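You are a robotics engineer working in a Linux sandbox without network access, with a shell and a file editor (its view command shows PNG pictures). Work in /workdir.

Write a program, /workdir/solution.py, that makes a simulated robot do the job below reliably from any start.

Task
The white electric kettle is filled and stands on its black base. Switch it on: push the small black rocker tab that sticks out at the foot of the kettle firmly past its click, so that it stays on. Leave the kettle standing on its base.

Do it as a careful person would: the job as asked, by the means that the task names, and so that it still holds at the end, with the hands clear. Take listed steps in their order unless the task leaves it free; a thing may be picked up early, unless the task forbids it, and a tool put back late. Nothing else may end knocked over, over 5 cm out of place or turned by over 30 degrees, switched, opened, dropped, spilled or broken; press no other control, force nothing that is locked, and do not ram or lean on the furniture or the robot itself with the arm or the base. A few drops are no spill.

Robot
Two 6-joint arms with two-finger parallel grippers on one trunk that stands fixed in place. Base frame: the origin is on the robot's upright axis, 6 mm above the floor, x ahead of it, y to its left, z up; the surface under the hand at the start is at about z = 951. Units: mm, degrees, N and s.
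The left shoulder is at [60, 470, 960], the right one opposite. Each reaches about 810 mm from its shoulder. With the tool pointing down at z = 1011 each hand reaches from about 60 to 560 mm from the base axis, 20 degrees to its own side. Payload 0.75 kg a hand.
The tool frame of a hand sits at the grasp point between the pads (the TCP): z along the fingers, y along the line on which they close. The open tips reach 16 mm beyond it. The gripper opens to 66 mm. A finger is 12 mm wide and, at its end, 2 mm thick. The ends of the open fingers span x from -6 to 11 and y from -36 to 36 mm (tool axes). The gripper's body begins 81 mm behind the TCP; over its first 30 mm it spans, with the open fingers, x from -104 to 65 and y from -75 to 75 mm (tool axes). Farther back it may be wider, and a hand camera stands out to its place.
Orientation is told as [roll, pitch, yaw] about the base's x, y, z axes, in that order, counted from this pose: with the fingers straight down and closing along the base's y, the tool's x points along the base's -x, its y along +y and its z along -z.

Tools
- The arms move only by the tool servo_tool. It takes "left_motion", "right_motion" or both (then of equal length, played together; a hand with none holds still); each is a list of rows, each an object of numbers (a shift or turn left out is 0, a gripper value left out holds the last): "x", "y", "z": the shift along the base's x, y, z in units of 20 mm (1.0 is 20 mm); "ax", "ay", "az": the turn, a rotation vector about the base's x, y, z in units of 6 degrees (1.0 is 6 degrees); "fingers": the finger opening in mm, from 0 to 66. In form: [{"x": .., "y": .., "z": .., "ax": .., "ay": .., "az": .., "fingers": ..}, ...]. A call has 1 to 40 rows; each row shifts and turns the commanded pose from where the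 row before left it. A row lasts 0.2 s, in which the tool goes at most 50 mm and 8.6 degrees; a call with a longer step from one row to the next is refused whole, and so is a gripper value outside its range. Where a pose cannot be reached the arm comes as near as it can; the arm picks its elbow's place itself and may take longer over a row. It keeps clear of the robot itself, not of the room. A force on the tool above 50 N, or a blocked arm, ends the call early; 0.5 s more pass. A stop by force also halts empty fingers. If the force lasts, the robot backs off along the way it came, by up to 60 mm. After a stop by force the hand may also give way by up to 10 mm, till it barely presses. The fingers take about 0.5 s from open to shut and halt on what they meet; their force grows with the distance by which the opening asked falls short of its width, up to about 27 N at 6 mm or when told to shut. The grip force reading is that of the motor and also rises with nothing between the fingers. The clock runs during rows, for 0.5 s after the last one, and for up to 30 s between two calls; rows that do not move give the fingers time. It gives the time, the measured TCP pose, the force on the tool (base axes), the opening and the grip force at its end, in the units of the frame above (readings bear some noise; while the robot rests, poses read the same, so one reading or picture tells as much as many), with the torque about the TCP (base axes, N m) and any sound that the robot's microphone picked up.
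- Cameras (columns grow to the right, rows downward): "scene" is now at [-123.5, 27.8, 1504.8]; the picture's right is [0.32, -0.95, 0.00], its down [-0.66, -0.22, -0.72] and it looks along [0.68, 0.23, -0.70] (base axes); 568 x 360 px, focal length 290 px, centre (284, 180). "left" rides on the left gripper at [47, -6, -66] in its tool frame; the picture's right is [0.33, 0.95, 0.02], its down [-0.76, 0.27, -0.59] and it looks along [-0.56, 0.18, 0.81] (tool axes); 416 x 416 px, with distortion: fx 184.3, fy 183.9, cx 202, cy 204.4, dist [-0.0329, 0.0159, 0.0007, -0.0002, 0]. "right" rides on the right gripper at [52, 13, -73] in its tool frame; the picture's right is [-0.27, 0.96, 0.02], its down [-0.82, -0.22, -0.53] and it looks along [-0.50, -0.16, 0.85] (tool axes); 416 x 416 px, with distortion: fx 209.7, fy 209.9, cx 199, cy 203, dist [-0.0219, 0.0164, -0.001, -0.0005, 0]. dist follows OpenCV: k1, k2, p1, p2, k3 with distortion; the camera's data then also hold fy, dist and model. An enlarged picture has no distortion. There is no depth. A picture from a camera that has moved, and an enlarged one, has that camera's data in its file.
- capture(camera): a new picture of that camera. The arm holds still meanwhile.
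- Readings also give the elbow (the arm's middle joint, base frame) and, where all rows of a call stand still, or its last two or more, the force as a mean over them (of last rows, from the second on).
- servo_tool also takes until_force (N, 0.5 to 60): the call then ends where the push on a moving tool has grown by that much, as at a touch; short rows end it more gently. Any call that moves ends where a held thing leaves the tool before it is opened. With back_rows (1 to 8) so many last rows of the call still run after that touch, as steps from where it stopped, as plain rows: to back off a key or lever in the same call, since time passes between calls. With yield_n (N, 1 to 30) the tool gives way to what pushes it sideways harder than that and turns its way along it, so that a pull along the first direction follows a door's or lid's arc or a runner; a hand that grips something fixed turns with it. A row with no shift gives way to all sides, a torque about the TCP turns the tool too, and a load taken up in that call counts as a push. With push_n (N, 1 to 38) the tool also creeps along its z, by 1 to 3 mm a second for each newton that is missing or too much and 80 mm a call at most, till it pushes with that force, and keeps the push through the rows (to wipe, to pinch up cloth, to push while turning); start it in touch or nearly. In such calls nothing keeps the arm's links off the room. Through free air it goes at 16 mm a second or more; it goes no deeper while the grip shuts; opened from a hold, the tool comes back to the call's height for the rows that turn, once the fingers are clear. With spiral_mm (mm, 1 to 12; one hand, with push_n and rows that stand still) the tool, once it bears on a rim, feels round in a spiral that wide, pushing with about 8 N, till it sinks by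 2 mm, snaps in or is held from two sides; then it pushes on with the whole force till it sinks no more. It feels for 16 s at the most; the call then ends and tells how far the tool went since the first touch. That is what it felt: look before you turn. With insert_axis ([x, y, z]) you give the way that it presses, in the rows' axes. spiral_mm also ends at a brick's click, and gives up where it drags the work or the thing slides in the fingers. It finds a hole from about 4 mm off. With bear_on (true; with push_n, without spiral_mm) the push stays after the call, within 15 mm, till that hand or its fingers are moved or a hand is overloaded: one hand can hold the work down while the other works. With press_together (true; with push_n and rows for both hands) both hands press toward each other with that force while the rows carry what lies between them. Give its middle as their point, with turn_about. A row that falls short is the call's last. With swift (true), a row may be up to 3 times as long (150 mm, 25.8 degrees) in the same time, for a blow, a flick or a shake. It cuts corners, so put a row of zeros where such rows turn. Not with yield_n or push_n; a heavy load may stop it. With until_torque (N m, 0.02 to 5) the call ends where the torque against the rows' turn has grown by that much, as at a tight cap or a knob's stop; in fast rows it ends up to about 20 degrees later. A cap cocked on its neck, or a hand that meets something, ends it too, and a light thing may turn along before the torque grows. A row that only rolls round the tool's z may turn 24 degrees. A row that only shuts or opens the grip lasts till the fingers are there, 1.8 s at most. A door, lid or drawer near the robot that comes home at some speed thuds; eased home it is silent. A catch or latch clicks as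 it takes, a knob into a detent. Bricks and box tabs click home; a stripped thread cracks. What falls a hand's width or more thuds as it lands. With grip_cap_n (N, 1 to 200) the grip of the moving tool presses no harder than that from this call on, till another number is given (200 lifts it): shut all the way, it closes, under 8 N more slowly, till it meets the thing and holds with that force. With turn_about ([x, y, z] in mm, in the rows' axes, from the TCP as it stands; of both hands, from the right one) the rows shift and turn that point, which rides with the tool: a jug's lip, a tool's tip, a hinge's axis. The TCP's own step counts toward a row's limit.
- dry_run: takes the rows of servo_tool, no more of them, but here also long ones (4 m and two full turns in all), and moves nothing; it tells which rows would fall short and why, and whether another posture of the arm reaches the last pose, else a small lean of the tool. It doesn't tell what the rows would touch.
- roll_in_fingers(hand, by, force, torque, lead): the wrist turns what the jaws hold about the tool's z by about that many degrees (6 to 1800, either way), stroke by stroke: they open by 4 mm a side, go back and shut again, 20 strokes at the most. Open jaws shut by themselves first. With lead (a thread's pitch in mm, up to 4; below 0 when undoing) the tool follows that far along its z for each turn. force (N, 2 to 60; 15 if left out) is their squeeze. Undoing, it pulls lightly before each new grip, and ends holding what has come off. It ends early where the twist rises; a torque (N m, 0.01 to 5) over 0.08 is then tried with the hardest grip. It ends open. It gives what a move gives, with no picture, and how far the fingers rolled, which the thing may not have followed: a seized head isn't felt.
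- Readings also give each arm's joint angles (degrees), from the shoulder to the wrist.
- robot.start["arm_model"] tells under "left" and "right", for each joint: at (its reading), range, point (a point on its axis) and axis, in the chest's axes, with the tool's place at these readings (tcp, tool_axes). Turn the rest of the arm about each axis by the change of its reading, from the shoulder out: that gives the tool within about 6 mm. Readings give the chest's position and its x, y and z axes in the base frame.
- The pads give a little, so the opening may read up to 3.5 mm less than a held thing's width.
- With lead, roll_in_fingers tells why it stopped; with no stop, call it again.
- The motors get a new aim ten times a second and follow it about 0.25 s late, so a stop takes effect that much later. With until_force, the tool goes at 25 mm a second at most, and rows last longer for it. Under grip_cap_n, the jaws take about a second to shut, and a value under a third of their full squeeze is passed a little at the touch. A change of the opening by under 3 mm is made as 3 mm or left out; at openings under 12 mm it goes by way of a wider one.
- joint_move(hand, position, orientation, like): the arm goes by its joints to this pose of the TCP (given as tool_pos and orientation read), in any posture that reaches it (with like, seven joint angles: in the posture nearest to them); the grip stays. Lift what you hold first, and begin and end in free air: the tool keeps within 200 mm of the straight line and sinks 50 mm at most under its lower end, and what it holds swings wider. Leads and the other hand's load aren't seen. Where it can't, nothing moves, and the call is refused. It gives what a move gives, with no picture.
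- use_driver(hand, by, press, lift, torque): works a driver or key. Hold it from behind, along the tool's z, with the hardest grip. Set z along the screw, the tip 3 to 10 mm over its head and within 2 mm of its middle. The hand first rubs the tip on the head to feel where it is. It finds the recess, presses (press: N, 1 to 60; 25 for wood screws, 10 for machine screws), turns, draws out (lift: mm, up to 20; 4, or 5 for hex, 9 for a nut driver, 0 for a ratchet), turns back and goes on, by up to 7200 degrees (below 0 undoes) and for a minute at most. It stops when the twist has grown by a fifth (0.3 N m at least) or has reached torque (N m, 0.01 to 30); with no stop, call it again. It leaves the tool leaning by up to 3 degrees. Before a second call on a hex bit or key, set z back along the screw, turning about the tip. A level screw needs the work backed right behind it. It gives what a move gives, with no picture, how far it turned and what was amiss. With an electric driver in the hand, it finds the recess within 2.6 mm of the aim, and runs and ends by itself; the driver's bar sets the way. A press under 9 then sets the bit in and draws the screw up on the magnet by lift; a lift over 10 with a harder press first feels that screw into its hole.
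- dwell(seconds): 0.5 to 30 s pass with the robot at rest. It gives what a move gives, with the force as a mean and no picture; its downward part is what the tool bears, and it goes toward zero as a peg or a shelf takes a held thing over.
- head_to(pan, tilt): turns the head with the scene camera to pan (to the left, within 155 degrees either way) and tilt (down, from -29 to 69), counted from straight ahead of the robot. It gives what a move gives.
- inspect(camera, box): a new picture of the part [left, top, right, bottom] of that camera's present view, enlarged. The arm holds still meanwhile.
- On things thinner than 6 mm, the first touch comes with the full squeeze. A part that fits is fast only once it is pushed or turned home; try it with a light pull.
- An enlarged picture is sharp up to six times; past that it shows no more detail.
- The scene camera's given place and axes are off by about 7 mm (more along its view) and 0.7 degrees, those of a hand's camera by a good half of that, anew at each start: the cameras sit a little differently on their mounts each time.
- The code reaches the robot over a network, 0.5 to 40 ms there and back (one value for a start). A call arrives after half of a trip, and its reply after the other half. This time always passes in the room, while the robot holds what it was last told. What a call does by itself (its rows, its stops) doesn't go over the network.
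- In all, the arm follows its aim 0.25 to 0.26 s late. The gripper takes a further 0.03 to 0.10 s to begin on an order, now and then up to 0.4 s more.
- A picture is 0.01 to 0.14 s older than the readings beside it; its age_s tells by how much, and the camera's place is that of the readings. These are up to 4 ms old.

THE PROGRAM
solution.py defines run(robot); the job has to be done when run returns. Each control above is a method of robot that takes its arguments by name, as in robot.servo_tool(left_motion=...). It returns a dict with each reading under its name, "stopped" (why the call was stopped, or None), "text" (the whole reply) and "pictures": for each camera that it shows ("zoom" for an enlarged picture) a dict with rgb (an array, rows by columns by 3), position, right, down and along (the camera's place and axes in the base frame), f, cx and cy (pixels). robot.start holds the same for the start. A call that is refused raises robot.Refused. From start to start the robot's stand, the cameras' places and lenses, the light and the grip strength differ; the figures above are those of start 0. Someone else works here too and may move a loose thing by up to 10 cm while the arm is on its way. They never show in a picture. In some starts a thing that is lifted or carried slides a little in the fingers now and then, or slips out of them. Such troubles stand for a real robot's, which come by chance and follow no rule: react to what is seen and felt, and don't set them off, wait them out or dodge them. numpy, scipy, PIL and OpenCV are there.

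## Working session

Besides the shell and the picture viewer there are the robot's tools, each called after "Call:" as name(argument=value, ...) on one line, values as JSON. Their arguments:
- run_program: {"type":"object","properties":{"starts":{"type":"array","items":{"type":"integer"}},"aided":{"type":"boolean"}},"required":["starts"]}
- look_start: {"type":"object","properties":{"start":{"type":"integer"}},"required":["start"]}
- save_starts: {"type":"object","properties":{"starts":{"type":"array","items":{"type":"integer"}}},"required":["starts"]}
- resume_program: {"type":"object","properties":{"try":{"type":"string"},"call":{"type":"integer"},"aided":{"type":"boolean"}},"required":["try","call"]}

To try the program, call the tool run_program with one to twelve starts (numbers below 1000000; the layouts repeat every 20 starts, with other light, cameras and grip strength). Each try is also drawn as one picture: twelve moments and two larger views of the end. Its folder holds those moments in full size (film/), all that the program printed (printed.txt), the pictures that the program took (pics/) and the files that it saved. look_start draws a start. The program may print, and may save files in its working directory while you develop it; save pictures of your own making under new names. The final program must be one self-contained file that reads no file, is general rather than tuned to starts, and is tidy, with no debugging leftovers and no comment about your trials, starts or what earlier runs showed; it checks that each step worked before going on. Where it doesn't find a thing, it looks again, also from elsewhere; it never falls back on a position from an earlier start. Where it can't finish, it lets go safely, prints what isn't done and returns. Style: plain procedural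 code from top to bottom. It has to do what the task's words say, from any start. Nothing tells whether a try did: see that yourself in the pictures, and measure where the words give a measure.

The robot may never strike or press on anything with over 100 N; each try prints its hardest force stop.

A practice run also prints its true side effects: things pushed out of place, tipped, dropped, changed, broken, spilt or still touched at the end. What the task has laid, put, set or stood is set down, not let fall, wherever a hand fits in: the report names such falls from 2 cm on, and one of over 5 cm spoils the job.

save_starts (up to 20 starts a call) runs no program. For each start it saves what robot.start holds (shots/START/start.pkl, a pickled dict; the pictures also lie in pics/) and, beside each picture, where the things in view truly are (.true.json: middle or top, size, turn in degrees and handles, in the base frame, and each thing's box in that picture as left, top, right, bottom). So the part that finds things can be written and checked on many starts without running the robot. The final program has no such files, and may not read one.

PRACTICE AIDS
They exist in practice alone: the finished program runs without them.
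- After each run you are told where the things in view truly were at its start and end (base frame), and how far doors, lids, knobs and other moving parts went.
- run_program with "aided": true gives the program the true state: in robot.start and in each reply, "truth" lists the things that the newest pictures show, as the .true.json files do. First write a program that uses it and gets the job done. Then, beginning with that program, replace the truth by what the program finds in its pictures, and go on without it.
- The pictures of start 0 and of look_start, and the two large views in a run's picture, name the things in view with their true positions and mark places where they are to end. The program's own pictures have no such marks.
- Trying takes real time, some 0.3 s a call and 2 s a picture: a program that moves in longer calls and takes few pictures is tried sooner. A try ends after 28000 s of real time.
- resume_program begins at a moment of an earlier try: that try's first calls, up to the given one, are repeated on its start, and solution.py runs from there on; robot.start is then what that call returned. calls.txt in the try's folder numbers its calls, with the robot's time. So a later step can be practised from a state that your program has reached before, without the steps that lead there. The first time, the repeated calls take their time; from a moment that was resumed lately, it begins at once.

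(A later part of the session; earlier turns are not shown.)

Call:
run_program(starts=[1000,1001,1002,1003,1004,1005,1006,1007,1008,1009])

```text
start 1000: the program ran to its end; ended at 41 s after 32 calls; force stops 0; side effects: none; picture: runs/022_start1000/film.png
truly, at the start (base frame, mm): kettle switch middle [568.0, 34.0, 991.0], turned to 0.0 degrees (shut 0.0, open 14.0); dish brush middle [345.0, -560.0, 973.0], turned -77.0 degrees
truly, at the end (base frame, mm): kettle switch middle [569.0, 34.0, 981.0], turned to 14.0 degrees (shut 0.0, open 14.0); dish brush middle [345.0, -560.0, 973.0], turned -77.0 degrees; tea towel middle [407.0, -11.0, 953.0], its own corners [[299.0, -194.0, 952.0], [304.0, -192.0, 953.0], [302.0, -185.0, 955.0], [302.0, -180.0, 957.0]], 26% lying open; food waste caddy lid middle [700.0, -218.0, 1155.0], turned to -0.0 degrees (shut 0.0, open 108.0)
truly, parts that move: kettle switch turns from 0 (shut) to 14 (open) degrees: 0 at the start, 0 to 14 on the way, 14 at the end; food waste caddy lid turns from 0 (shut) to 108 (open) degrees: -0 at the start, -0 to -0 on the way, -0 at the end; kettle lid turns from 0 (shut) to 82 (open) degrees: -0 at the start, -0 to -0 on the way, -0 at the end; food waste caddy handle turns from -94 (shut) to 94 (open) degrees: -94 at the start, -94 to -94 on the way, -94 at the end
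The kettle is on: its lamp is lit and it stands on its base.

start 1001: the program ran to its end; ended at 39 s after 31 calls; force stops 0; side effects: none; picture: runs/022_start1001/film.png
truly, at the start (base frame, mm): kettle switch middle [577.0, -27.0, 986.0], turned to 0.0 degrees (shut 0.0, open 14.0); dish brush middle [319.0, -581.0, 965.0], turned -108.0 degrees
truly, at the end (base frame, mm): kettle switch middle [578.0, -26.0, 976.0], turned to 14.0 degrees (shut 0.0, open 14.0); dish brush middle [319.0, -581.0, 965.0], turned -108.0 degrees; tea towel middle [414.0, -55.0, 949.0], its own corners [[288.0, -225.0, 947.0], [293.0, -223.0, 949.0], [292.0, -216.0, 950.0], [292.0, -211.0, 952.0]], 26% lying open
truly, parts that move: kettle switch turns from 0 (shut) to 14 (open) degrees: 0 at the start, 0 to 14 on the way, 14 at the end; kettle lid turns from 0 (shut) to 82 (open) degrees: -0 at the start, -0 to -0 on the way, -0 at the end; food waste caddy lid turns from 0 (shut) to 108 (open) degrees: -0 at the start, -0 to -0 on the way, -0 at the end; wall cupboard light button slides from 0 (shut) to 2 (open) mm: -0 at the start, -0 to -0 on the way, -0 at the end; food waste caddy handle turns from -94 (shut) to 94 (open) degrees: -94 at the start, -94 to -94 on the way, -94 at the end
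The kettle is on: its lamp is lit and it stands on its base.

start 1002: the program ran to its end; ended at 39 s after 30 calls; force stops 0; side effects: none; picture: runs/022_start1002/film.png
truly, at the start (base frame, mm): kettle switch middle [514.0, -39.0, 913.0], turned to 0.0 degrees (shut 0.0, open 14.0); tea towel middle [363.0, -58.0, 880.0], its own corners [[241.0, -208.0, 878.0], [246.0, -207.0, 880.0], [245.0, -200.0, 881.0], [246.0, -195.0, 883.0]], 26% lying open; kettle lid middle [610.0, 2.0, 1082.0], turned to -0.0 degrees (shut 0.0, open 82.0); food waste caddy lid middle [642.0, -308.0, 1078.0], turned to -0.0 degrees (shut 0.0, open 108.0); kettle middle [607.0, -24.0, 986.0], turned -95.0 degrees; food waste caddy middle [643.0, -309.0, 974.0], turned -129.0 degrees; kettle base middle [610.0, 6.0, 888.0], turned -95.0 degrees
truly, at the end (base frame, mm): kettle switch middle [515.0, -39.0, 904.0], turned to 14.0 degrees (shut 0.0, open 14.0); dish brush middle [246.0, -556.0, 896.0], turned -91.0 degrees; food waste caddy lid middle [642.0, -308.0, 1078.0], turned to -0.0 degrees (shut 0.0, open 108.0); tea towel middle [363.0, -58.0, 880.0], its own corners [[241.0, -208.0, 878.0], [246.0, -207.0, 880.0], [245.0, -200.0, 881.0], [246.0, -195.0, 883.0]], 26% lying open; food waste caddy middle [643.0, -309.0, 974.0], turned -129.0 degrees
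truly, parts that move: kettle switch turns from 0 (shut) to 14 (open) degrees: 0 at the start, 0 to 14 on the way, 14 at the end; kettle lid turns from 0 (shut) to 82 (open) degrees: -0 at the start, -0 to -0 on the way, -0 at the end; food waste caddy lid turns from 0 (shut) to 108 (open) degrees: -0 at the start, -0 to -0 on the way, -0 at the end; food waste caddy handle turns from -94 (shut) to 94 (open) degrees: -94 at the start, -94 to -94 on the way, -94 at the end; wall cupboard light button slides from 0 (shut) to 2 (open) mm: -0 at the start, -0 to -0 on the way, -0 at the end
The kettle is on: its lamp is lit and it stands on its base.

start 1003: the program ran to its end; ended at 40 s after 30 calls; force stops 0; side effects: none; picture: runs/022_start1003/film.png
truly, at the start (base frame, mm): kettle switch middle [577.0, -5.0, 927.0], turned to 0.0 degrees (shut 0.0, open 14.0); tea towel middle [426.0, -40.0, 892.0], its own corners [[319.0, -205.0, 890.0], [323.0, -203.0, 892.0], [322.0, -197.0, 893.0], [322.0, -192.0, 896.0]], 26% lying open; kettle lid middle [670.0, 48.0, 1099.0], turned to -0.0 degrees (shut 0.0, open 82.0); kettle middle [670.0, 21.0, 1001.0], turned -89.0 degrees
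truly, at the end (base frame, mm): kettle switch middle [578.0, -4.0, 917.0], turned to 14.0 degrees (shut 0.0, open 14.0); dish brush middle [363.0, -531.0, 909.0], turned -100.0 degrees; tea towel middle [426.0, -40.0, 892.0], its own corners [[319.0, -205.0, 890.0], [323.0, -203.0, 892.0], [322.0, -197.0, 893.0], [322.0, -192.0, 896.0]], 26% lying open
truly, parts that move: kettle switch turns from 0 (shut) to 14 (open) degrees: 0 at the start, 0 to 14 on the way, 14 at the end; kettle lid turns from 0 (shut) to 82 (open) degrees: -0 at the start, -0 to -0 on the way, -0 at the end; food waste caddy lid turns from 0 (shut) to 108 (open) degrees: -0 at the start, -0 to -0 on the way, -0 at the end; food waste caddy handle turns from -94 (shut) to 94 (open) degrees: -94 at the start, -94 to -94 on the way, -94 at the end; wall cupboard light button slides from 0 (shut) to 2 (open) mm: -0 at the start, -0 to -0 on the way, -0 at the end
The kettle is on: its lamp is lit and it stands on its base.

start 1004: the program ran to its end; ended at 42 s after 33 calls; force stops 0; side effects: none; picture: runs/022_start1004/film.png
truly, at the start (base frame, mm): kettle switch middle [533.0, -131.0, 880.0], turned to 0.0 degrees (shut 0.0, open 14.0); tea towel middle [388.0, -149.0, 847.0], its own corners [[270.0, -293.0, 846.0], [275.0, -292.0, 847.0], [274.0, -286.0, 849.0], [275.0, -281.0, 851.0]], 26% lying open; kettle lid middle [626.0, -91.0, 1043.0], turned to -0.0 degrees (shut 0.0, open 82.0); kettle middle [623.0, -117.0, 950.0], turned -95.0 degrees; food waste caddy lid middle [654.0, -392.0, 1020.0], turned to -0.0 degrees (shut 0.0, open 108.0); kettle base middle [626.0, -88.0, 856.0], turned -95.0 degrees; food waste caddy middle [655.0,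 -391.0, 929.0], turned -80.0 degrees
truly, at the end (base frame, mm): kettle switch middle [534.0, -131.0, 871.0], turned to 14.0 degrees (shut 0.0, open 14.0); tea towel middle [388.0, -149.0, 847.0], its own corners [[270.0, -293.0, 846.0], [275.0, -292.0, 847.0], [274.0, -286.0, 849.0], [275.0, -281.0, 851.0]], 26% lying open; food waste caddy lid middle [654.0, -392.0, 1020.0], turned to -0.0 degrees (shut 0.0, open 108.0); dish brush middle [276.0, -602.0, 863.0], turned -95.0 degrees
truly, parts that move: kettle switch turns from 0 (shut) to 14 (open) degrees: 0 at the start, 0 to 14 on the way, 14 at the end; kettle lid turns from 0 (shut) to 82 (open) degrees: -0 at the start, -0 to -0 on the way, -0 at the end; food waste caddy lid turns from 0 (shut) to 108 (open) degrees: -0 at the start, -0 to -0 on the way, -0 at the end; food waste caddy handle turns from -94 (shut) to 94 (open) degrees: -94 at the start, -94 to -94 on the way, -94 at the end
The kettle is on: its lamp is lit and it stands on its base.

start 1005: the program ran to its end; ended at 38 s after 30 calls; force stops 0; side effects: none; picture: runs/022_start1005/film.png
truly, at the start (base frame, mm): kettle switch middle [549.0, -96.0, 904.0], turned to 0.0 degrees (shut 0.0, open 14.0); tea towel middle [400.0, -109.0, 871.0], its own corners [[275.0, -254.0, 869.0], [279.0, -253.0, 871.0], [279.0, -246.0, 872.0], [280.0, -242.0, 874.0]], 26% lying open; food waste caddy lid middle [645.0, -335.0, 1066.0], turned to -0.0 degrees (shut 0.0, open 108.0); kettle lid middle [646.0, -57.0, 1071.0], turned to -0.0 degrees (shut 0.0, open 82.0); food waste caddy middle [646.0, -335.0, 963.0], turned -90.0 degrees; kettle middle [642.0, -83.0, 976.0], turned -97.0 degrees
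truly, at the end (base frame, mm): kettle switch middle [550.0, -95.0, 895.0], turned to 14.0 degrees (shut 0.0, open 14.0); food waste caddy lid middle [645.0, -335.0, 1066.0], turned to -0.0 degrees (shut 0.0, open 108.0); tea towel middle [400.0, -109.0, 871.0], its own corners [[275.0, -254.0, 869.0], [279.0, -253.0, 871.0], [279.0, -246.0, 872.0], [280.0, -242.0, 874.0]], 26% lying open; dish brush middle [285.0, -596.0, 888.0], turned -112.0 degrees; food waste caddy middle [646.0, -335.0, 963.0], turned -90.0 degrees
truly, parts that move: kettle switch turns from 0 (shut) to 14 (open) degrees: 0 at the start, 0 to 14 on the way, 14 at the end; food waste caddy lid turns from 0 (shut) to 108 (open) degrees: -0 at the start, -0 to -0 on the way, -0 at the end; kettle lid turns from 0 (shut) to 82 (open) degrees: -0 at the start, -0 to -0 on the way, -0 at the end; food waste caddy handle turns from -94 (shut) to 94 (open) degrees: -94 at the start, -94 to -94 on the way, -94 at the end; wall cupboard light button slides from 0 (shut) to 2 (open) mm: -0 at the start, -0 to -0 on the way, -0 at the end
The kettle is on: its lamp is lit and it stands on its base.

start 1006: the program ran to its end; ended at 48 s after 37 calls; force stops 0; side effects: none; picture: runs/022_start1006/film.png
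truly, at the start (base frame, mm): kettle switch middle [574.0, 36.0, 987.0], turned to 0.0 degrees (shut 0.0, open 14.0); dish brush middle [419.0, -541.0, 969.0], turned -135.0 degrees
truly, at the end (base frame, mm): kettle switch middle [575.0, 36.0, 977.0], turned to 14.0 degrees (shut 0.0, open 14.0); dish brush middle [419.0, -541.0, 969.0], turned -135.0 degrees; tea towel middle [414.0, -6.0, 950.0], its own corners [[303.0, -185.0, 949.0], [308.0, -183.0, 950.0], [306.0, -176.0, 952.0], [306.0, -171.0, 954.0]], 26% lying open
truly, parts that move: kettle switch turns from 0 (shut) to 14 (open) degrees: 0 at the start, 0 to 14 on the way, 14 at the end; kettle lid turns from 0 (shut) to 82 (open) degrees: -0 at the start, -0 to -0 on the way, -0 at the end; food waste caddy lid turns from 0 (shut) to 108 (open) degrees: -0 at the start, -0 to -0 on the way, -0 at the end; food waste caddy handle turns from -94 (shut) to 94 (open) degrees: -94 at the start, -94 to -94 on the way, -94 at the end; wall cupboard light button slides from 0 (shut) to 2 (open) mm: -0 at the start, -0 to -0 on the way, -0 at the end
The kettle is on: its lamp is lit and it stands on its base.

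start 1007: the program ran to its end; ended at 41 s after 30 calls; force stops 0; side effects: none; picture: runs/022_start1007/film.png
truly, at the start (base frame, mm): kettle switch middle [574.0, 36.0, 1015.0], turned to 0.0 degrees (shut 0.0, open 14.0); dish brush middle [421.0, -553.0, 995.0], turned -115.0 degrees
truly, at the end (base frame, mm): kettle switch middle [575.0, 36.0, 1005.0], turned to 14.0 degrees (shut 0.0, open 14.0); dish brush middle [421.0, -553.0, 995.0], turned -115.0 degrees; tea towel middle [413.0, -12.0, 977.0], its own corners [[306.0, -199.0, 975.0], [311.0, -197.0, 977.0], [310.0, -190.0, 979.0], [309.0, -185.0, 981.0]], 26% lying open
truly, parts that move: kettle switch turns from 0 (shut) to 14 (open) degrees: 0 at the start, 0 to 14 on the way, 14 at the end; kettle lid turns from 0 (shut) to 82 (open) degrees: -0 at the start, -0 to -0 on the way, -0 at the end; food waste caddy lid turns from 0 (shut) to 108 (open) degrees: -0 at the start, -0 to -0 on the way, -0 at the end; food waste caddy handle turns from -94 (shut) to 94 (open) degrees: -94 at the start, -94 to -94 on the way, -94 at the end
The kettle is on: its lamp is lit and it stands on its base.

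start 1008: the program ran to its end; ended at 41 s after 31 calls; force stops 0; side effects: none; picture: runs/022_start1008/film.png
truly, at the start (base frame, mm): kettle switch middle [583.0, -11.0, 929.0], turned to 0.0 degrees (shut 0.0, open 14.0); tea towel middle [436.0, -56.0, 895.0], its own corners [[339.0, -227.0, 893.0], [343.0, -225.0, 895.0], [341.0, -218.0, 896.0], [341.0, -214.0, 898.0]], 26% lying open; kettle lid middle [673.0, 47.0, 1101.0], turned to -0.0 degrees (shut 0.0, open 82.0); kettle middle [675.0, 20.0, 1003.0], turned -85.0 degrees
truly, at the end (base frame, mm): kettle switch middle [584.0, -11.0, 920.0], turned to 14.0 degrees (shut 0.0, open 14.0); tea towel middle [436.0, -56.0, 895.0], its own corners [[339.0, -227.0, 893.0], [343.0, -225.0, 895.0], [341.0, -218.0, 896.0], [341.0, -214.0, 898.0]], 26% lying open; dish brush middle [406.0, -610.0, 910.0], turned -95.0 degrees
truly, parts that move: kettle switch turns from 0 (shut) to 14 (open) degrees: 0 at the start, 0 to 14 on the way, 14 at the end; kettle lid turns from 0 (shut) to 82 (open) degrees: -0 at the start, -0 to -0 on the way, -0 at the end; food waste caddy lid turns from 0 (shut) to 108 (open) degrees: -0 at the start, -0 to -0 on the way, -0 at the end; food waste caddy handle turns from -94 (shut) to 94 (open) degrees: -94 at the start, -94 to -94 on the way, -94 at the end; wall cupboard light button slides from 0 (shut) to 2 (open) mm: -0 at the start, -0 to -0 on the way, -0 at the end
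The kettle is on: its lamp is lit and it stands on its base.

start 1009: the program ran to its end; ended at 40 s after 30 calls; force stops 0; side effects: none; picture: runs/022_start1009/film.png
truly, at the start (base frame, mm): kettle switch middle [572.0, -106.0, 987.0], turned to 0.0 degrees (shut 0.0, open 14.0); tea towel middle [409.0, -129.0, 950.0], its own corners [[280.0, -294.0, 949.0], [285.0, -293.0, 950.0], [284.0, -286.0, 952.0], [285.0, -281.0, 954.0]], 26% lying open; kettle lid middle [676.0, -59.0, 1170.0], turned to -0.0 degrees (shut 0.0, open 82.0)
truly, at the end (base frame, mm): kettle switch middle [573.0, -106.0, 977.0], turned to 14.0 degrees (shut 0.0, open 14.0); tea towel middle [409.0, -129.0, 950.0], its own corners [[280.0, -294.0, 949.0], [285.0, -293.0, 950.0], [284.0, -286.0, 952.0], [285.0, -281.0, 954.0]], 26% lying open; dish brush middle [279.0, -656.0, 968.0], turned -85.0 degrees
truly, parts that move: kettle switch turns from 0 (shut) to 14 (open) degrees: 0 at the start, 0 to 14 on the way, 14 at the end; kettle lid turns from 0 (shut) to 82 (open) degrees: -0 at the start, -0 to -0 on the way, -0 at the end; food waste caddy lid turns from 0 (shut) to 108 (open) degrees: -0 at the start, -0 to -0 on the way, -0 at the end; wall cupboard light button slides from 0 (shut) to 2 (open) mm: -0 at the start, -0 to -0 on the way, -0 at the end; food waste caddy handle turns from -94 (shut) to 94 (open) degrees: -94 at the start, -94 to -94 on the way, -94 at the end
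The kettle is on: its lamp is lit and it stands on its base.
```

Call:
run_program(starts=[1010,1011,1012,1013,1014,1015,1016,1017,1018,1019])

```text
start 1010: the program ran to its end; ended at 37 s after 29 calls; force stops 0; side effects: none; picture: runs/023_start1010/film.png
truly, at the start (base frame, mm): kettle switch middle [501.0, 9.0, 980.0], turned to 0.0 degrees (shut 0.0, open 14.0); dish brush middle [309.0, -614.0, 961.0], turned -90.0 degrees; food waste caddy lid middle [697.0, -255.0, 1143.0], turned to -0.0 degrees (shut 0.0, open 108.0)
truly, at the end (base frame, mm): kettle switch middle [502.0, 10.0, 970.0], turned to 14.0 degrees (shut 0.0, open 14.0); tea towel middle [345.0, -38.0, 944.0], its own corners [[243.0, -219.0, 942.0], [248.0, -217.0, 944.0], [246.0, -210.0, 945.0], [246.0, -205.0, 947.0]], 26% lying open; dish brush middle [309.0, -614.0, 961.0], turned -90.0 degrees; food waste caddy lid middle [697.0, -255.0, 1143.0], turned to -0.0 degrees (shut 0.0, open 108.0)
truly, parts that move: kettle switch turns from 0 (shut) to 14 (open) degrees: 0 at the start, 0 to 14 on the way, 14 at the end; food waste caddy lid turns from 0 (shut) to 108 (open) degrees: -0 at the start, -0 to -0 on the way, -0 at the end; kettle lid turns from 0 (shut) to 82 (open) degrees: -0 at the start, -0 to -0 on the way, -0 at the end; wall cupboard light button slides from 0 (shut) to 2 (open) mm: -0 at the start, -0 to -0 on the way, -0 at the end; food waste caddy handle turns from -94 (shut) to 94 (open) degrees: -94 at the start, -94 to -94 on the way, -94 at the end
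The kettle is on: its lamp is lit and it stands on its base.

start 1011: the program ran to its end; ended at 47 s after 37 calls; force stops 0; side effects: none; picture: runs/023_start1011/film.png
truly, at the start (base frame, mm): kettle switch middle [571.0, -54.0, 1002.0], turned to 0.0 degrees (shut 0.0, open 14.0); dish brush middle [326.0, -623.0, 983.0], turned -116.0 degrees; food waste caddy lid middle [710.0, -372.0, 1176.0], turned to -0.0 degrees (shut 0.0, open 108.0); food waste caddy middle [711.0, -372.0, 1065.0], turned -128.0 degrees; tea towel middle [405.0, -82.0, 964.0], its own corners [[277.0, -255.0, 962.0], [282.0, -254.0, 964.0], [281.0, -247.0, 965.0], [281.0, -241.0, 968.0]], 26% lying open
truly, at the end (base frame, mm): kettle switch middle [572.0, -53.0, 992.0], turned to 14.0 degrees (shut 0.0, open 14.0); tea towel middle [405.0, -82.0, 964.0], its own corners [[277.0, -255.0, 962.0], [282.0, -254.0, 964.0], [281.0, -247.0, 965.0], [281.0, -241.0, 968.0]], 26% lying open; dish brush middle [326.0, -623.0, 983.0], turned -116.0 degrees; food waste caddy lid middle [710.0, -372.0, 1176.0], turned to -0.0 degrees (shut 0.0, open 108.0)
truly, parts that move: kettle switch turns from 0 (shut) to 14 (open) degrees: 0 at the start, 0 to 14 on the way, 14 at the end; food waste caddy lid turns from 0 (shut) to 108 (open) degrees: -0 at the start, -0 to -0 on the way, -0 at the end; kettle lid turns from 0 (shut) to 82 (open) degrees: -0 at the start, -0 to -0 on the way, -0 at the end; wall cupboard light button slides from 0 (shut) to 2 (open) mm: -0 at the start, -0 to -0 on the way, -0 at the end; food waste caddy handle turns from -94 (shut) to 94 (open) degrees: -94 at the start, -94 to -94 on the way, -94 at the end
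The kettle is on: its lamp is lit and it stands on its base.

start 1012: the program ran to its end; ended at 41 s after 31 calls; force stops 0; side effects: none; picture: runs/023_start1012/film.png
truly, at the start (base frame, mm): kettle switch middle [547.0, -27.0, 891.0], turned to 0.0 degrees (shut 0.0, open 14.0); tea towel middle [399.0, -47.0, 858.0], its own corners [[281.0, -196.0, 856.0], [285.0, -195.0, 857.0], [284.0, -188.0, 859.0], [285.0, -184.0, 861.0]], 26% lying open; kettle lid middle [642.0, 15.0, 1057.0], turned to -0.0 degrees (shut 0.0, open 82.0); kettle middle [640.0, -11.0, 962.0], turned -94.0 degrees
truly, at the end (base frame, mm): kettle switch middle [548.0, -27.0, 882.0], turned to 14.0 degrees (shut 0.0, open 14.0); dish brush middle [306.0, -514.0, 872.0], turned -117.0 degrees
truly, parts that move: kettle switch turns from 0 (shut) to 14 (open) degrees: 0 at the start, 0 to 14 on the way, 14 at the end; kettle lid turns from 0 (shut) to 82 (open) degrees: -0 at the start, -0 to -0 on the way, -0 at the end; food waste caddy lid turns from 0 (shut) to 108 (open) degrees: -0 at the start, -0 to -0 on the way, -0 at the end; food waste caddy handle turns from -94 (shut) to 94 (open) degrees: -94 at the start, -94 to -94 on the way, -94 at the end; wall cupboard light button slides from 0 (shut) to 2 (open) mm: -0 at the start, -0 to -0 on the way, -0 at the end
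The kettle is on: its lamp is lit and it stands on its base.

start 1013: the program ran to its end; ended at 43 s after 32 calls; force stops 0; side effects: none; picture: runs/023_start1013/film.png
truly, at the start (base frame, mm): kettle switch middle [506.0, -79.0, 900.0], turned to 0.0 degrees (shut 0.0, open 14.0); tea towel middle [359.0, -110.0, 867.0], its own corners [[251.0, -267.0, 865.0], [256.0, -265.0, 867.0], [254.0, -259.0, 868.0], [255.0, -254.0, 870.0]], 26% lying open; kettle lid middle [597.0, -30.0, 1067.0], turned to -0.0 degrees (shut 0.0, open 82.0); food waste caddy lid middle [626.0, -307.0, 1037.0], turned to -0.0 degrees (shut 0.0, open 108.0); kettle middle [597.0, -57.0, 972.0], turned -90.0 degrees; food waste caddy middle [626.0, -307.0, 947.0], turned -61.0 degrees; kettle base middle [597.0, -27.0, 875.0], turned -90.0 degrees; food waste caddy handle middle [704.0, -264.0, 1000.0], turned to -94.0 degrees (shut -94.0, open 94.0)
truly, at the end (base frame, mm): kettle switch middle [507.0, -79.0, 891.0], turned to 14.0 degrees (shut 0.0, open 14.0); food waste caddy lid middle [626.0, -307.0, 1037.0], turned to -0.0 degrees (shut 0.0, open 108.0); tea towel middle [359.0, -110.0, 867.0], its own corners [[251.0, -267.0, 865.0], [256.0, -265.0, 867.0], [254.0, -259.0, 868.0], [255.0, -254.0, 870.0]], 26% lying open; dish brush middle [267.0, -589.0, 884.0], turned -89.0 degrees; food waste caddy middle [626.0, -307.0, 947.0], turned -61.0 degrees
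truly, parts that move: kettle switch turns from 0 (shut) to 14 (open) degrees: 0 at the start, 0 to 14 on the way, 14 at the end; kettle lid turns from 0 (shut) to 82 (open) degrees: -0 at the start, -0 to -0 on the way, -0 at the end; food waste caddy lid turns from 0 (shut) to 108 (open) degrees: -0 at the start, -0 to -0 on the way, -0 at the end; food waste caddy handle turns from -94 (shut) to 94 (open) degrees: -94 at the start, -94 to -94 on the way, -94 at the end; wall cupboard light button slides from 0 (shut) to 2 (open) mm: -0 at the start, -0 to -0 on the way, -0 at the end
The kettle is on: its lamp is lit and it stands on its base.

start 1014: the program ran to its end; ended at 42 s after 31 calls; force stops 0; side effects: none; picture: runs/023_start1014/film.png
truly, at the start (base frame, mm): kettle switch middle [495.0, 65.0, 907.0], turned to 0.0 degrees (shut 0.0, open 14.0); tea towel middle [351.0, 17.0, 874.0], its own corners [[261.0, -154.0, 872.0], [266.0, -152.0, 874.0], [264.0, -146.0, 875.0], [263.0, -141.0, 877.0]], 26% lying open; kettle lid middle [581.0, 125.0, 1077.0], turned to -0.0 degrees (shut 0.0, open 82.0); food waste caddy lid middle [631.0, -175.0, 1066.0], turned to -0.0 degrees (shut 0.0, open 108.0); kettle middle [584.0, 99.0, 980.0], turned -83.0 degrees; food waste caddy middle [631.0, -174.0, 965.0], turned -40.0 degrees; kettle base middle [580.0, 129.0, 882.0], turned -83.0 degrees; food waste caddy handle middle [686.0, -109.0, 1024.0], turned to -94.0 degrees (shut -94.0, open 94.0)
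truly, at the end (base frame, mm): kettle switch middle [496.0, 66.0, 898.0], turned to 14.0 degrees (shut 0.0, open 14.0); dish brush middle [345.0, -506.0, 890.0], turned -93.0 degrees; kettle lid middle [581.0, 125.0, 1077.0], turned to -0.0 degrees (shut 0.0, open 82.0); food waste caddy lid middle [631.0, -175.0, 1066.0], turned to -0.0 degrees (shut 0.0, open 108.0)
truly, parts that move: kettle switch turns from 0 (shut) to 14 (open) degrees: 0 at the start, 0 to 14 on the way, 14 at the end; kettle lid turns from 0 (shut) to 82 (open) degrees: -0 at the start, -0 to -0 on the way, -0 at the end; food waste caddy lid turns from 0 (shut) to 108 (open) degrees: -0 at the start, -0 to -0 on the way, -0 at the end; food waste caddy handle turns from -94 (shut) to 94 (open) degrees: -94 at the start, -94 to -94 on the way, -94 at the end; wall cupboard light button slides from 0 (shut) to 2 (open) mm: -0 at the start, -0 to -0 on the way, -0 at the end
The kettle is on: its lamp is lit and it stands on its base.

start 1015: the program ran to its end; ended at 37 s after 29 calls; force stops 0; side effects: none; picture: runs/023_start1015/film.png
truly, at the start (base frame, mm): kettle switch middle [597.0, -44.0, 1010.0], turned to 0.0 degrees (shut 0.0, open 14.0); dish brush middle [283.0, -580.0, 989.0], turned -100.0 degrees; food waste caddy lid middle [698.0, -313.0, 1171.0], turned to -0.0 degrees (shut 0.0, open 108.0); food waste caddy middle [699.0, -314.0, 1066.0], turned -145.0 degrees
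truly, at the end (base frame, mm): kettle switch middle [598.0, -43.0, 1000.0], turned to 14.0 degrees (shut 0.0, open 14.0); dish brush middle [283.0, -580.0, 989.0], turned -100.0 degrees; tea towel middle [428.0, -60.0, 972.0], its own corners [[286.0, -225.0, 970.0], [291.0, -223.0, 972.0], [291.0, -216.0, 974.0], [291.0, -211.0, 976.0]], 26% lying open; food waste caddy lid middle [698.0, -313.0, 1171.0], turned to -0.0 degrees (shut 0.0, open 108.0)
truly, parts that move: kettle switch turns from 0 (shut) to 14 (open) degrees: 0 at the start, 0 to 14 on the way, 14 at the end; food waste caddy lid turns from 0 (shut) to 108 (open) degrees: -0 at the start, -0 to -0 on the way, -0 at the end; kettle lid turns from 0 (shut) to 82 (open) degrees: -0 at the start, -0 to -0 on the way, -0 at the end; food waste caddy handle turns from -94 (shut) to 94 (open) degrees: -94 at the start, -94 to -94 on the way, -94 at the end
The kettle is on: its lamp is lit and it stands on its base.

start 1016: the program ran to its end; ended at 39 s after 30 calls; force stops 0; side effects: none; picture: runs/023_start1016/film.png
truly, at the start (base frame, mm): kettle switch middle [515.0, -6.0, 990.0], turned to 0.0 degrees (shut 0.0, open 14.0); dish brush middle [310.0, -580.0, 971.0], turned -81.0 degrees; food waste caddy lid middle [696.0, -281.0, 1171.0], turned to -0.0 degrees (shut 0.0, open 108.0)
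truly, at the end (base frame, mm): kettle switch middle [516.0, -6.0, 980.0], turned to 14.0 degrees (shut 0.0, open 14.0); dish brush middle [310.0, -580.0, 971.0], turned -81.0 degrees; tea towel middle [356.0, -51.0, 953.0], its own corners [[250.0, -233.0, 951.0], [254.0, -231.0, 953.0], [253.0, -224.0, 954.0], [253.0, -219.0, 957.0]], 26% lying open; food waste caddy lid middle [696.0, -281.0, 1171.0], turned to -0.0 degrees (shut 0.0, open 108.0)
truly, parts that move: kettle switch turns from 0 (shut) to 14 (open) degrees: 0 at the start, 0 to 14 on the way, 14 at the end; food waste caddy lid turns from 0 (shut) to 108 (open) degrees: -0 at the start, -0 to -0 on the way, -0 at the end; kettle lid turns from 0 (shut) to 82 (open) degrees: -0 at the start, -0 to -0 on the way, -0 at the end; wall cupboard light button slides from 0 (shut) to 2 (open) mm: -0 at the start, -0 to -0 on the way, -0 at the end; food waste caddy handle turns from -94 (shut) to 94 (open) degrees: -94 at the start, -94 to -94 on the way, -94 at the end
The kettle is on: its lamp is lit and it stands on its base.

start 1017: the program ran to its end; ended at 40 s after 30 calls; force stops 0; side effects: none; picture: runs/023_start1017/film.png
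truly, at the start (base frame, mm): kettle switch middle [578.0, 46.0, 1019.0], turned to 0.0 degrees (shut 0.0, open 14.0); dish brush middle [308.0, -533.0, 1001.0], turned -84.0 degrees
truly, at the end (base frame, mm): kettle switch middle [579.0, 47.0, 1009.0], turned to 14.0 degrees (shut 0.0, open 14.0); dish brush middle [308.0, -533.0, 1001.0], turned -84.0 degrees; tea towel middle [412.0, 14.0, 981.0], its own corners [[287.0, -163.0, 979.0], [292.0, -162.0, 981.0], [291.0, -154.0, 982.0], [291.0, -149.0, 985.0]], 26% lying open
truly, parts that move: kettle switch turns from 0 (shut) to 14 (open) degrees: 0 at the start, 0 to 14 on the way, 14 at the end; kettle lid turns from 0 (shut) to 82 (open) degrees: -0 at the start, -0 to -0 on the way, -0 at the end; food waste caddy lid turns from 0 (shut) to 108 (open) degrees: -0 at the start, -0 to -0 on the way, -0 at the end; food waste caddy handle turns from -94 (shut) to 94 (open) degrees: -94 at the start, -94 to -94 on the way, -94 at the end
The kettle is on: its lamp is lit and it stands on its base.

start 1018: the program ran to its end; ended at 45 s after 34 calls; force stops 0; side effects: none; picture: runs/023_start1018/film.png
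truly, at the start (base frame, mm): kettle switch middle [553.0, 34.0, 879.0], turned to 0.0 degrees (shut 0.0, open 14.0); tea towel middle [414.0, -11.0, 846.0], its own corners [[326.0, -175.0, 844.0], [330.0, -173.0, 846.0], [329.0, -167.0, 847.0], [328.0, -163.0, 849.0]], 26% lying open; kettle lid middle [636.0, 92.0, 1041.0], turned to -0.0 degrees (shut 0.0, open 82.0); kettle middle [639.0, 66.0, 948.0], turned -84.0 degrees; kettle base middle [635.0, 95.0, 854.0], turned -84.0 degrees; food waste caddy lid middle [680.0, -193.0, 1036.0], turned to -0.0 degrees (shut 0.0, open 108.0)
truly, at the end (base frame, mm): kettle switch middle [553.0, 35.0, 870.0], turned to 14.0 degrees (shut 0.0, open 14.0); dish brush middle [392.0, -524.0, 862.0], turned -83.0 degrees
truly, parts that move: kettle switch turns from 0 (shut) to 14 (open) degrees: 0 at the start, 0 to 14 on the way, 14 at the end; kettle lid turns from 0 (shut) to 82 (open) degrees: -0 at the start, -0 to -0 on the way, -0 at the end; food waste caddy lid turns from 0 (shut) to 108 (open) degrees: -0 at the start, -0 to -0 on the way, -0 at the end; food waste caddy handle turns from -94 (shut) to 94 (open) degrees: -94 at the start, -94 to -94 on the way, -94 at the end; wall cupboard light button slides from 0 (shut) to 2 (open) mm: -0 at the start, -0 to -0 on the way, -0 at the end
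The kettle is on: its lamp is lit and it stands on its base.

start 1019: the program ran to its end; ended at 43 s after 33 calls; force stops 0; side effects: none; picture: runs/023_start1019/film.png
truly, at the start (base frame, mm): kettle switch middle [589.0, -25.0, 975.0], turned to 0.0 degrees (shut 0.0, open 14.0); tea towel middle [428.0, -53.0, 939.0], its own corners [[305.0, -222.0, 937.0], [310.0, -220.0, 939.0], [309.0, -213.0, 940.0], [309.0, -208.0, 942.0]], 26% lying open
truly, at the end (base frame, mm): kettle switch middle [590.0, -24.0, 965.0], turned to 14.0 degrees (shut 0.0, open 14.0); tea towel middle [428.0, -53.0, 939.0], its own corners [[305.0, -222.0, 937.0], [310.0, -220.0, 939.0], [309.0, -213.0, 940.0], [309.0, -208.0, 942.0]], 26% lying open; dish brush middle [314.0, -630.0, 956.0], turned -84.0 degrees
truly, parts that move: kettle switch turns from 0 (shut) to 14 (open) degrees: 0 at the start, 0 to 14 on the way, 14 at the end; kettle lid turns from 0 (shut) to 82 (open) degrees: -0 at the start, -0 to -0 on the way, -0 at the end; food waste caddy lid turns from 0 (shut) to 108 (open) degrees: -0 at the start, -0 to -0 on the way, -0 at the end; wall cupboard light button slides from 0 (shut) to 2 (open) mm: -0 at the start, -0 to -0 on the way, -0 at the end; food waste caddy handle turns from -94 (shut) to 94 (open) degrees: -94 at the start, -94 to -94 on the way, -94 at the end
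The kettle is on: its lamp is lit and it stands on its base.
```

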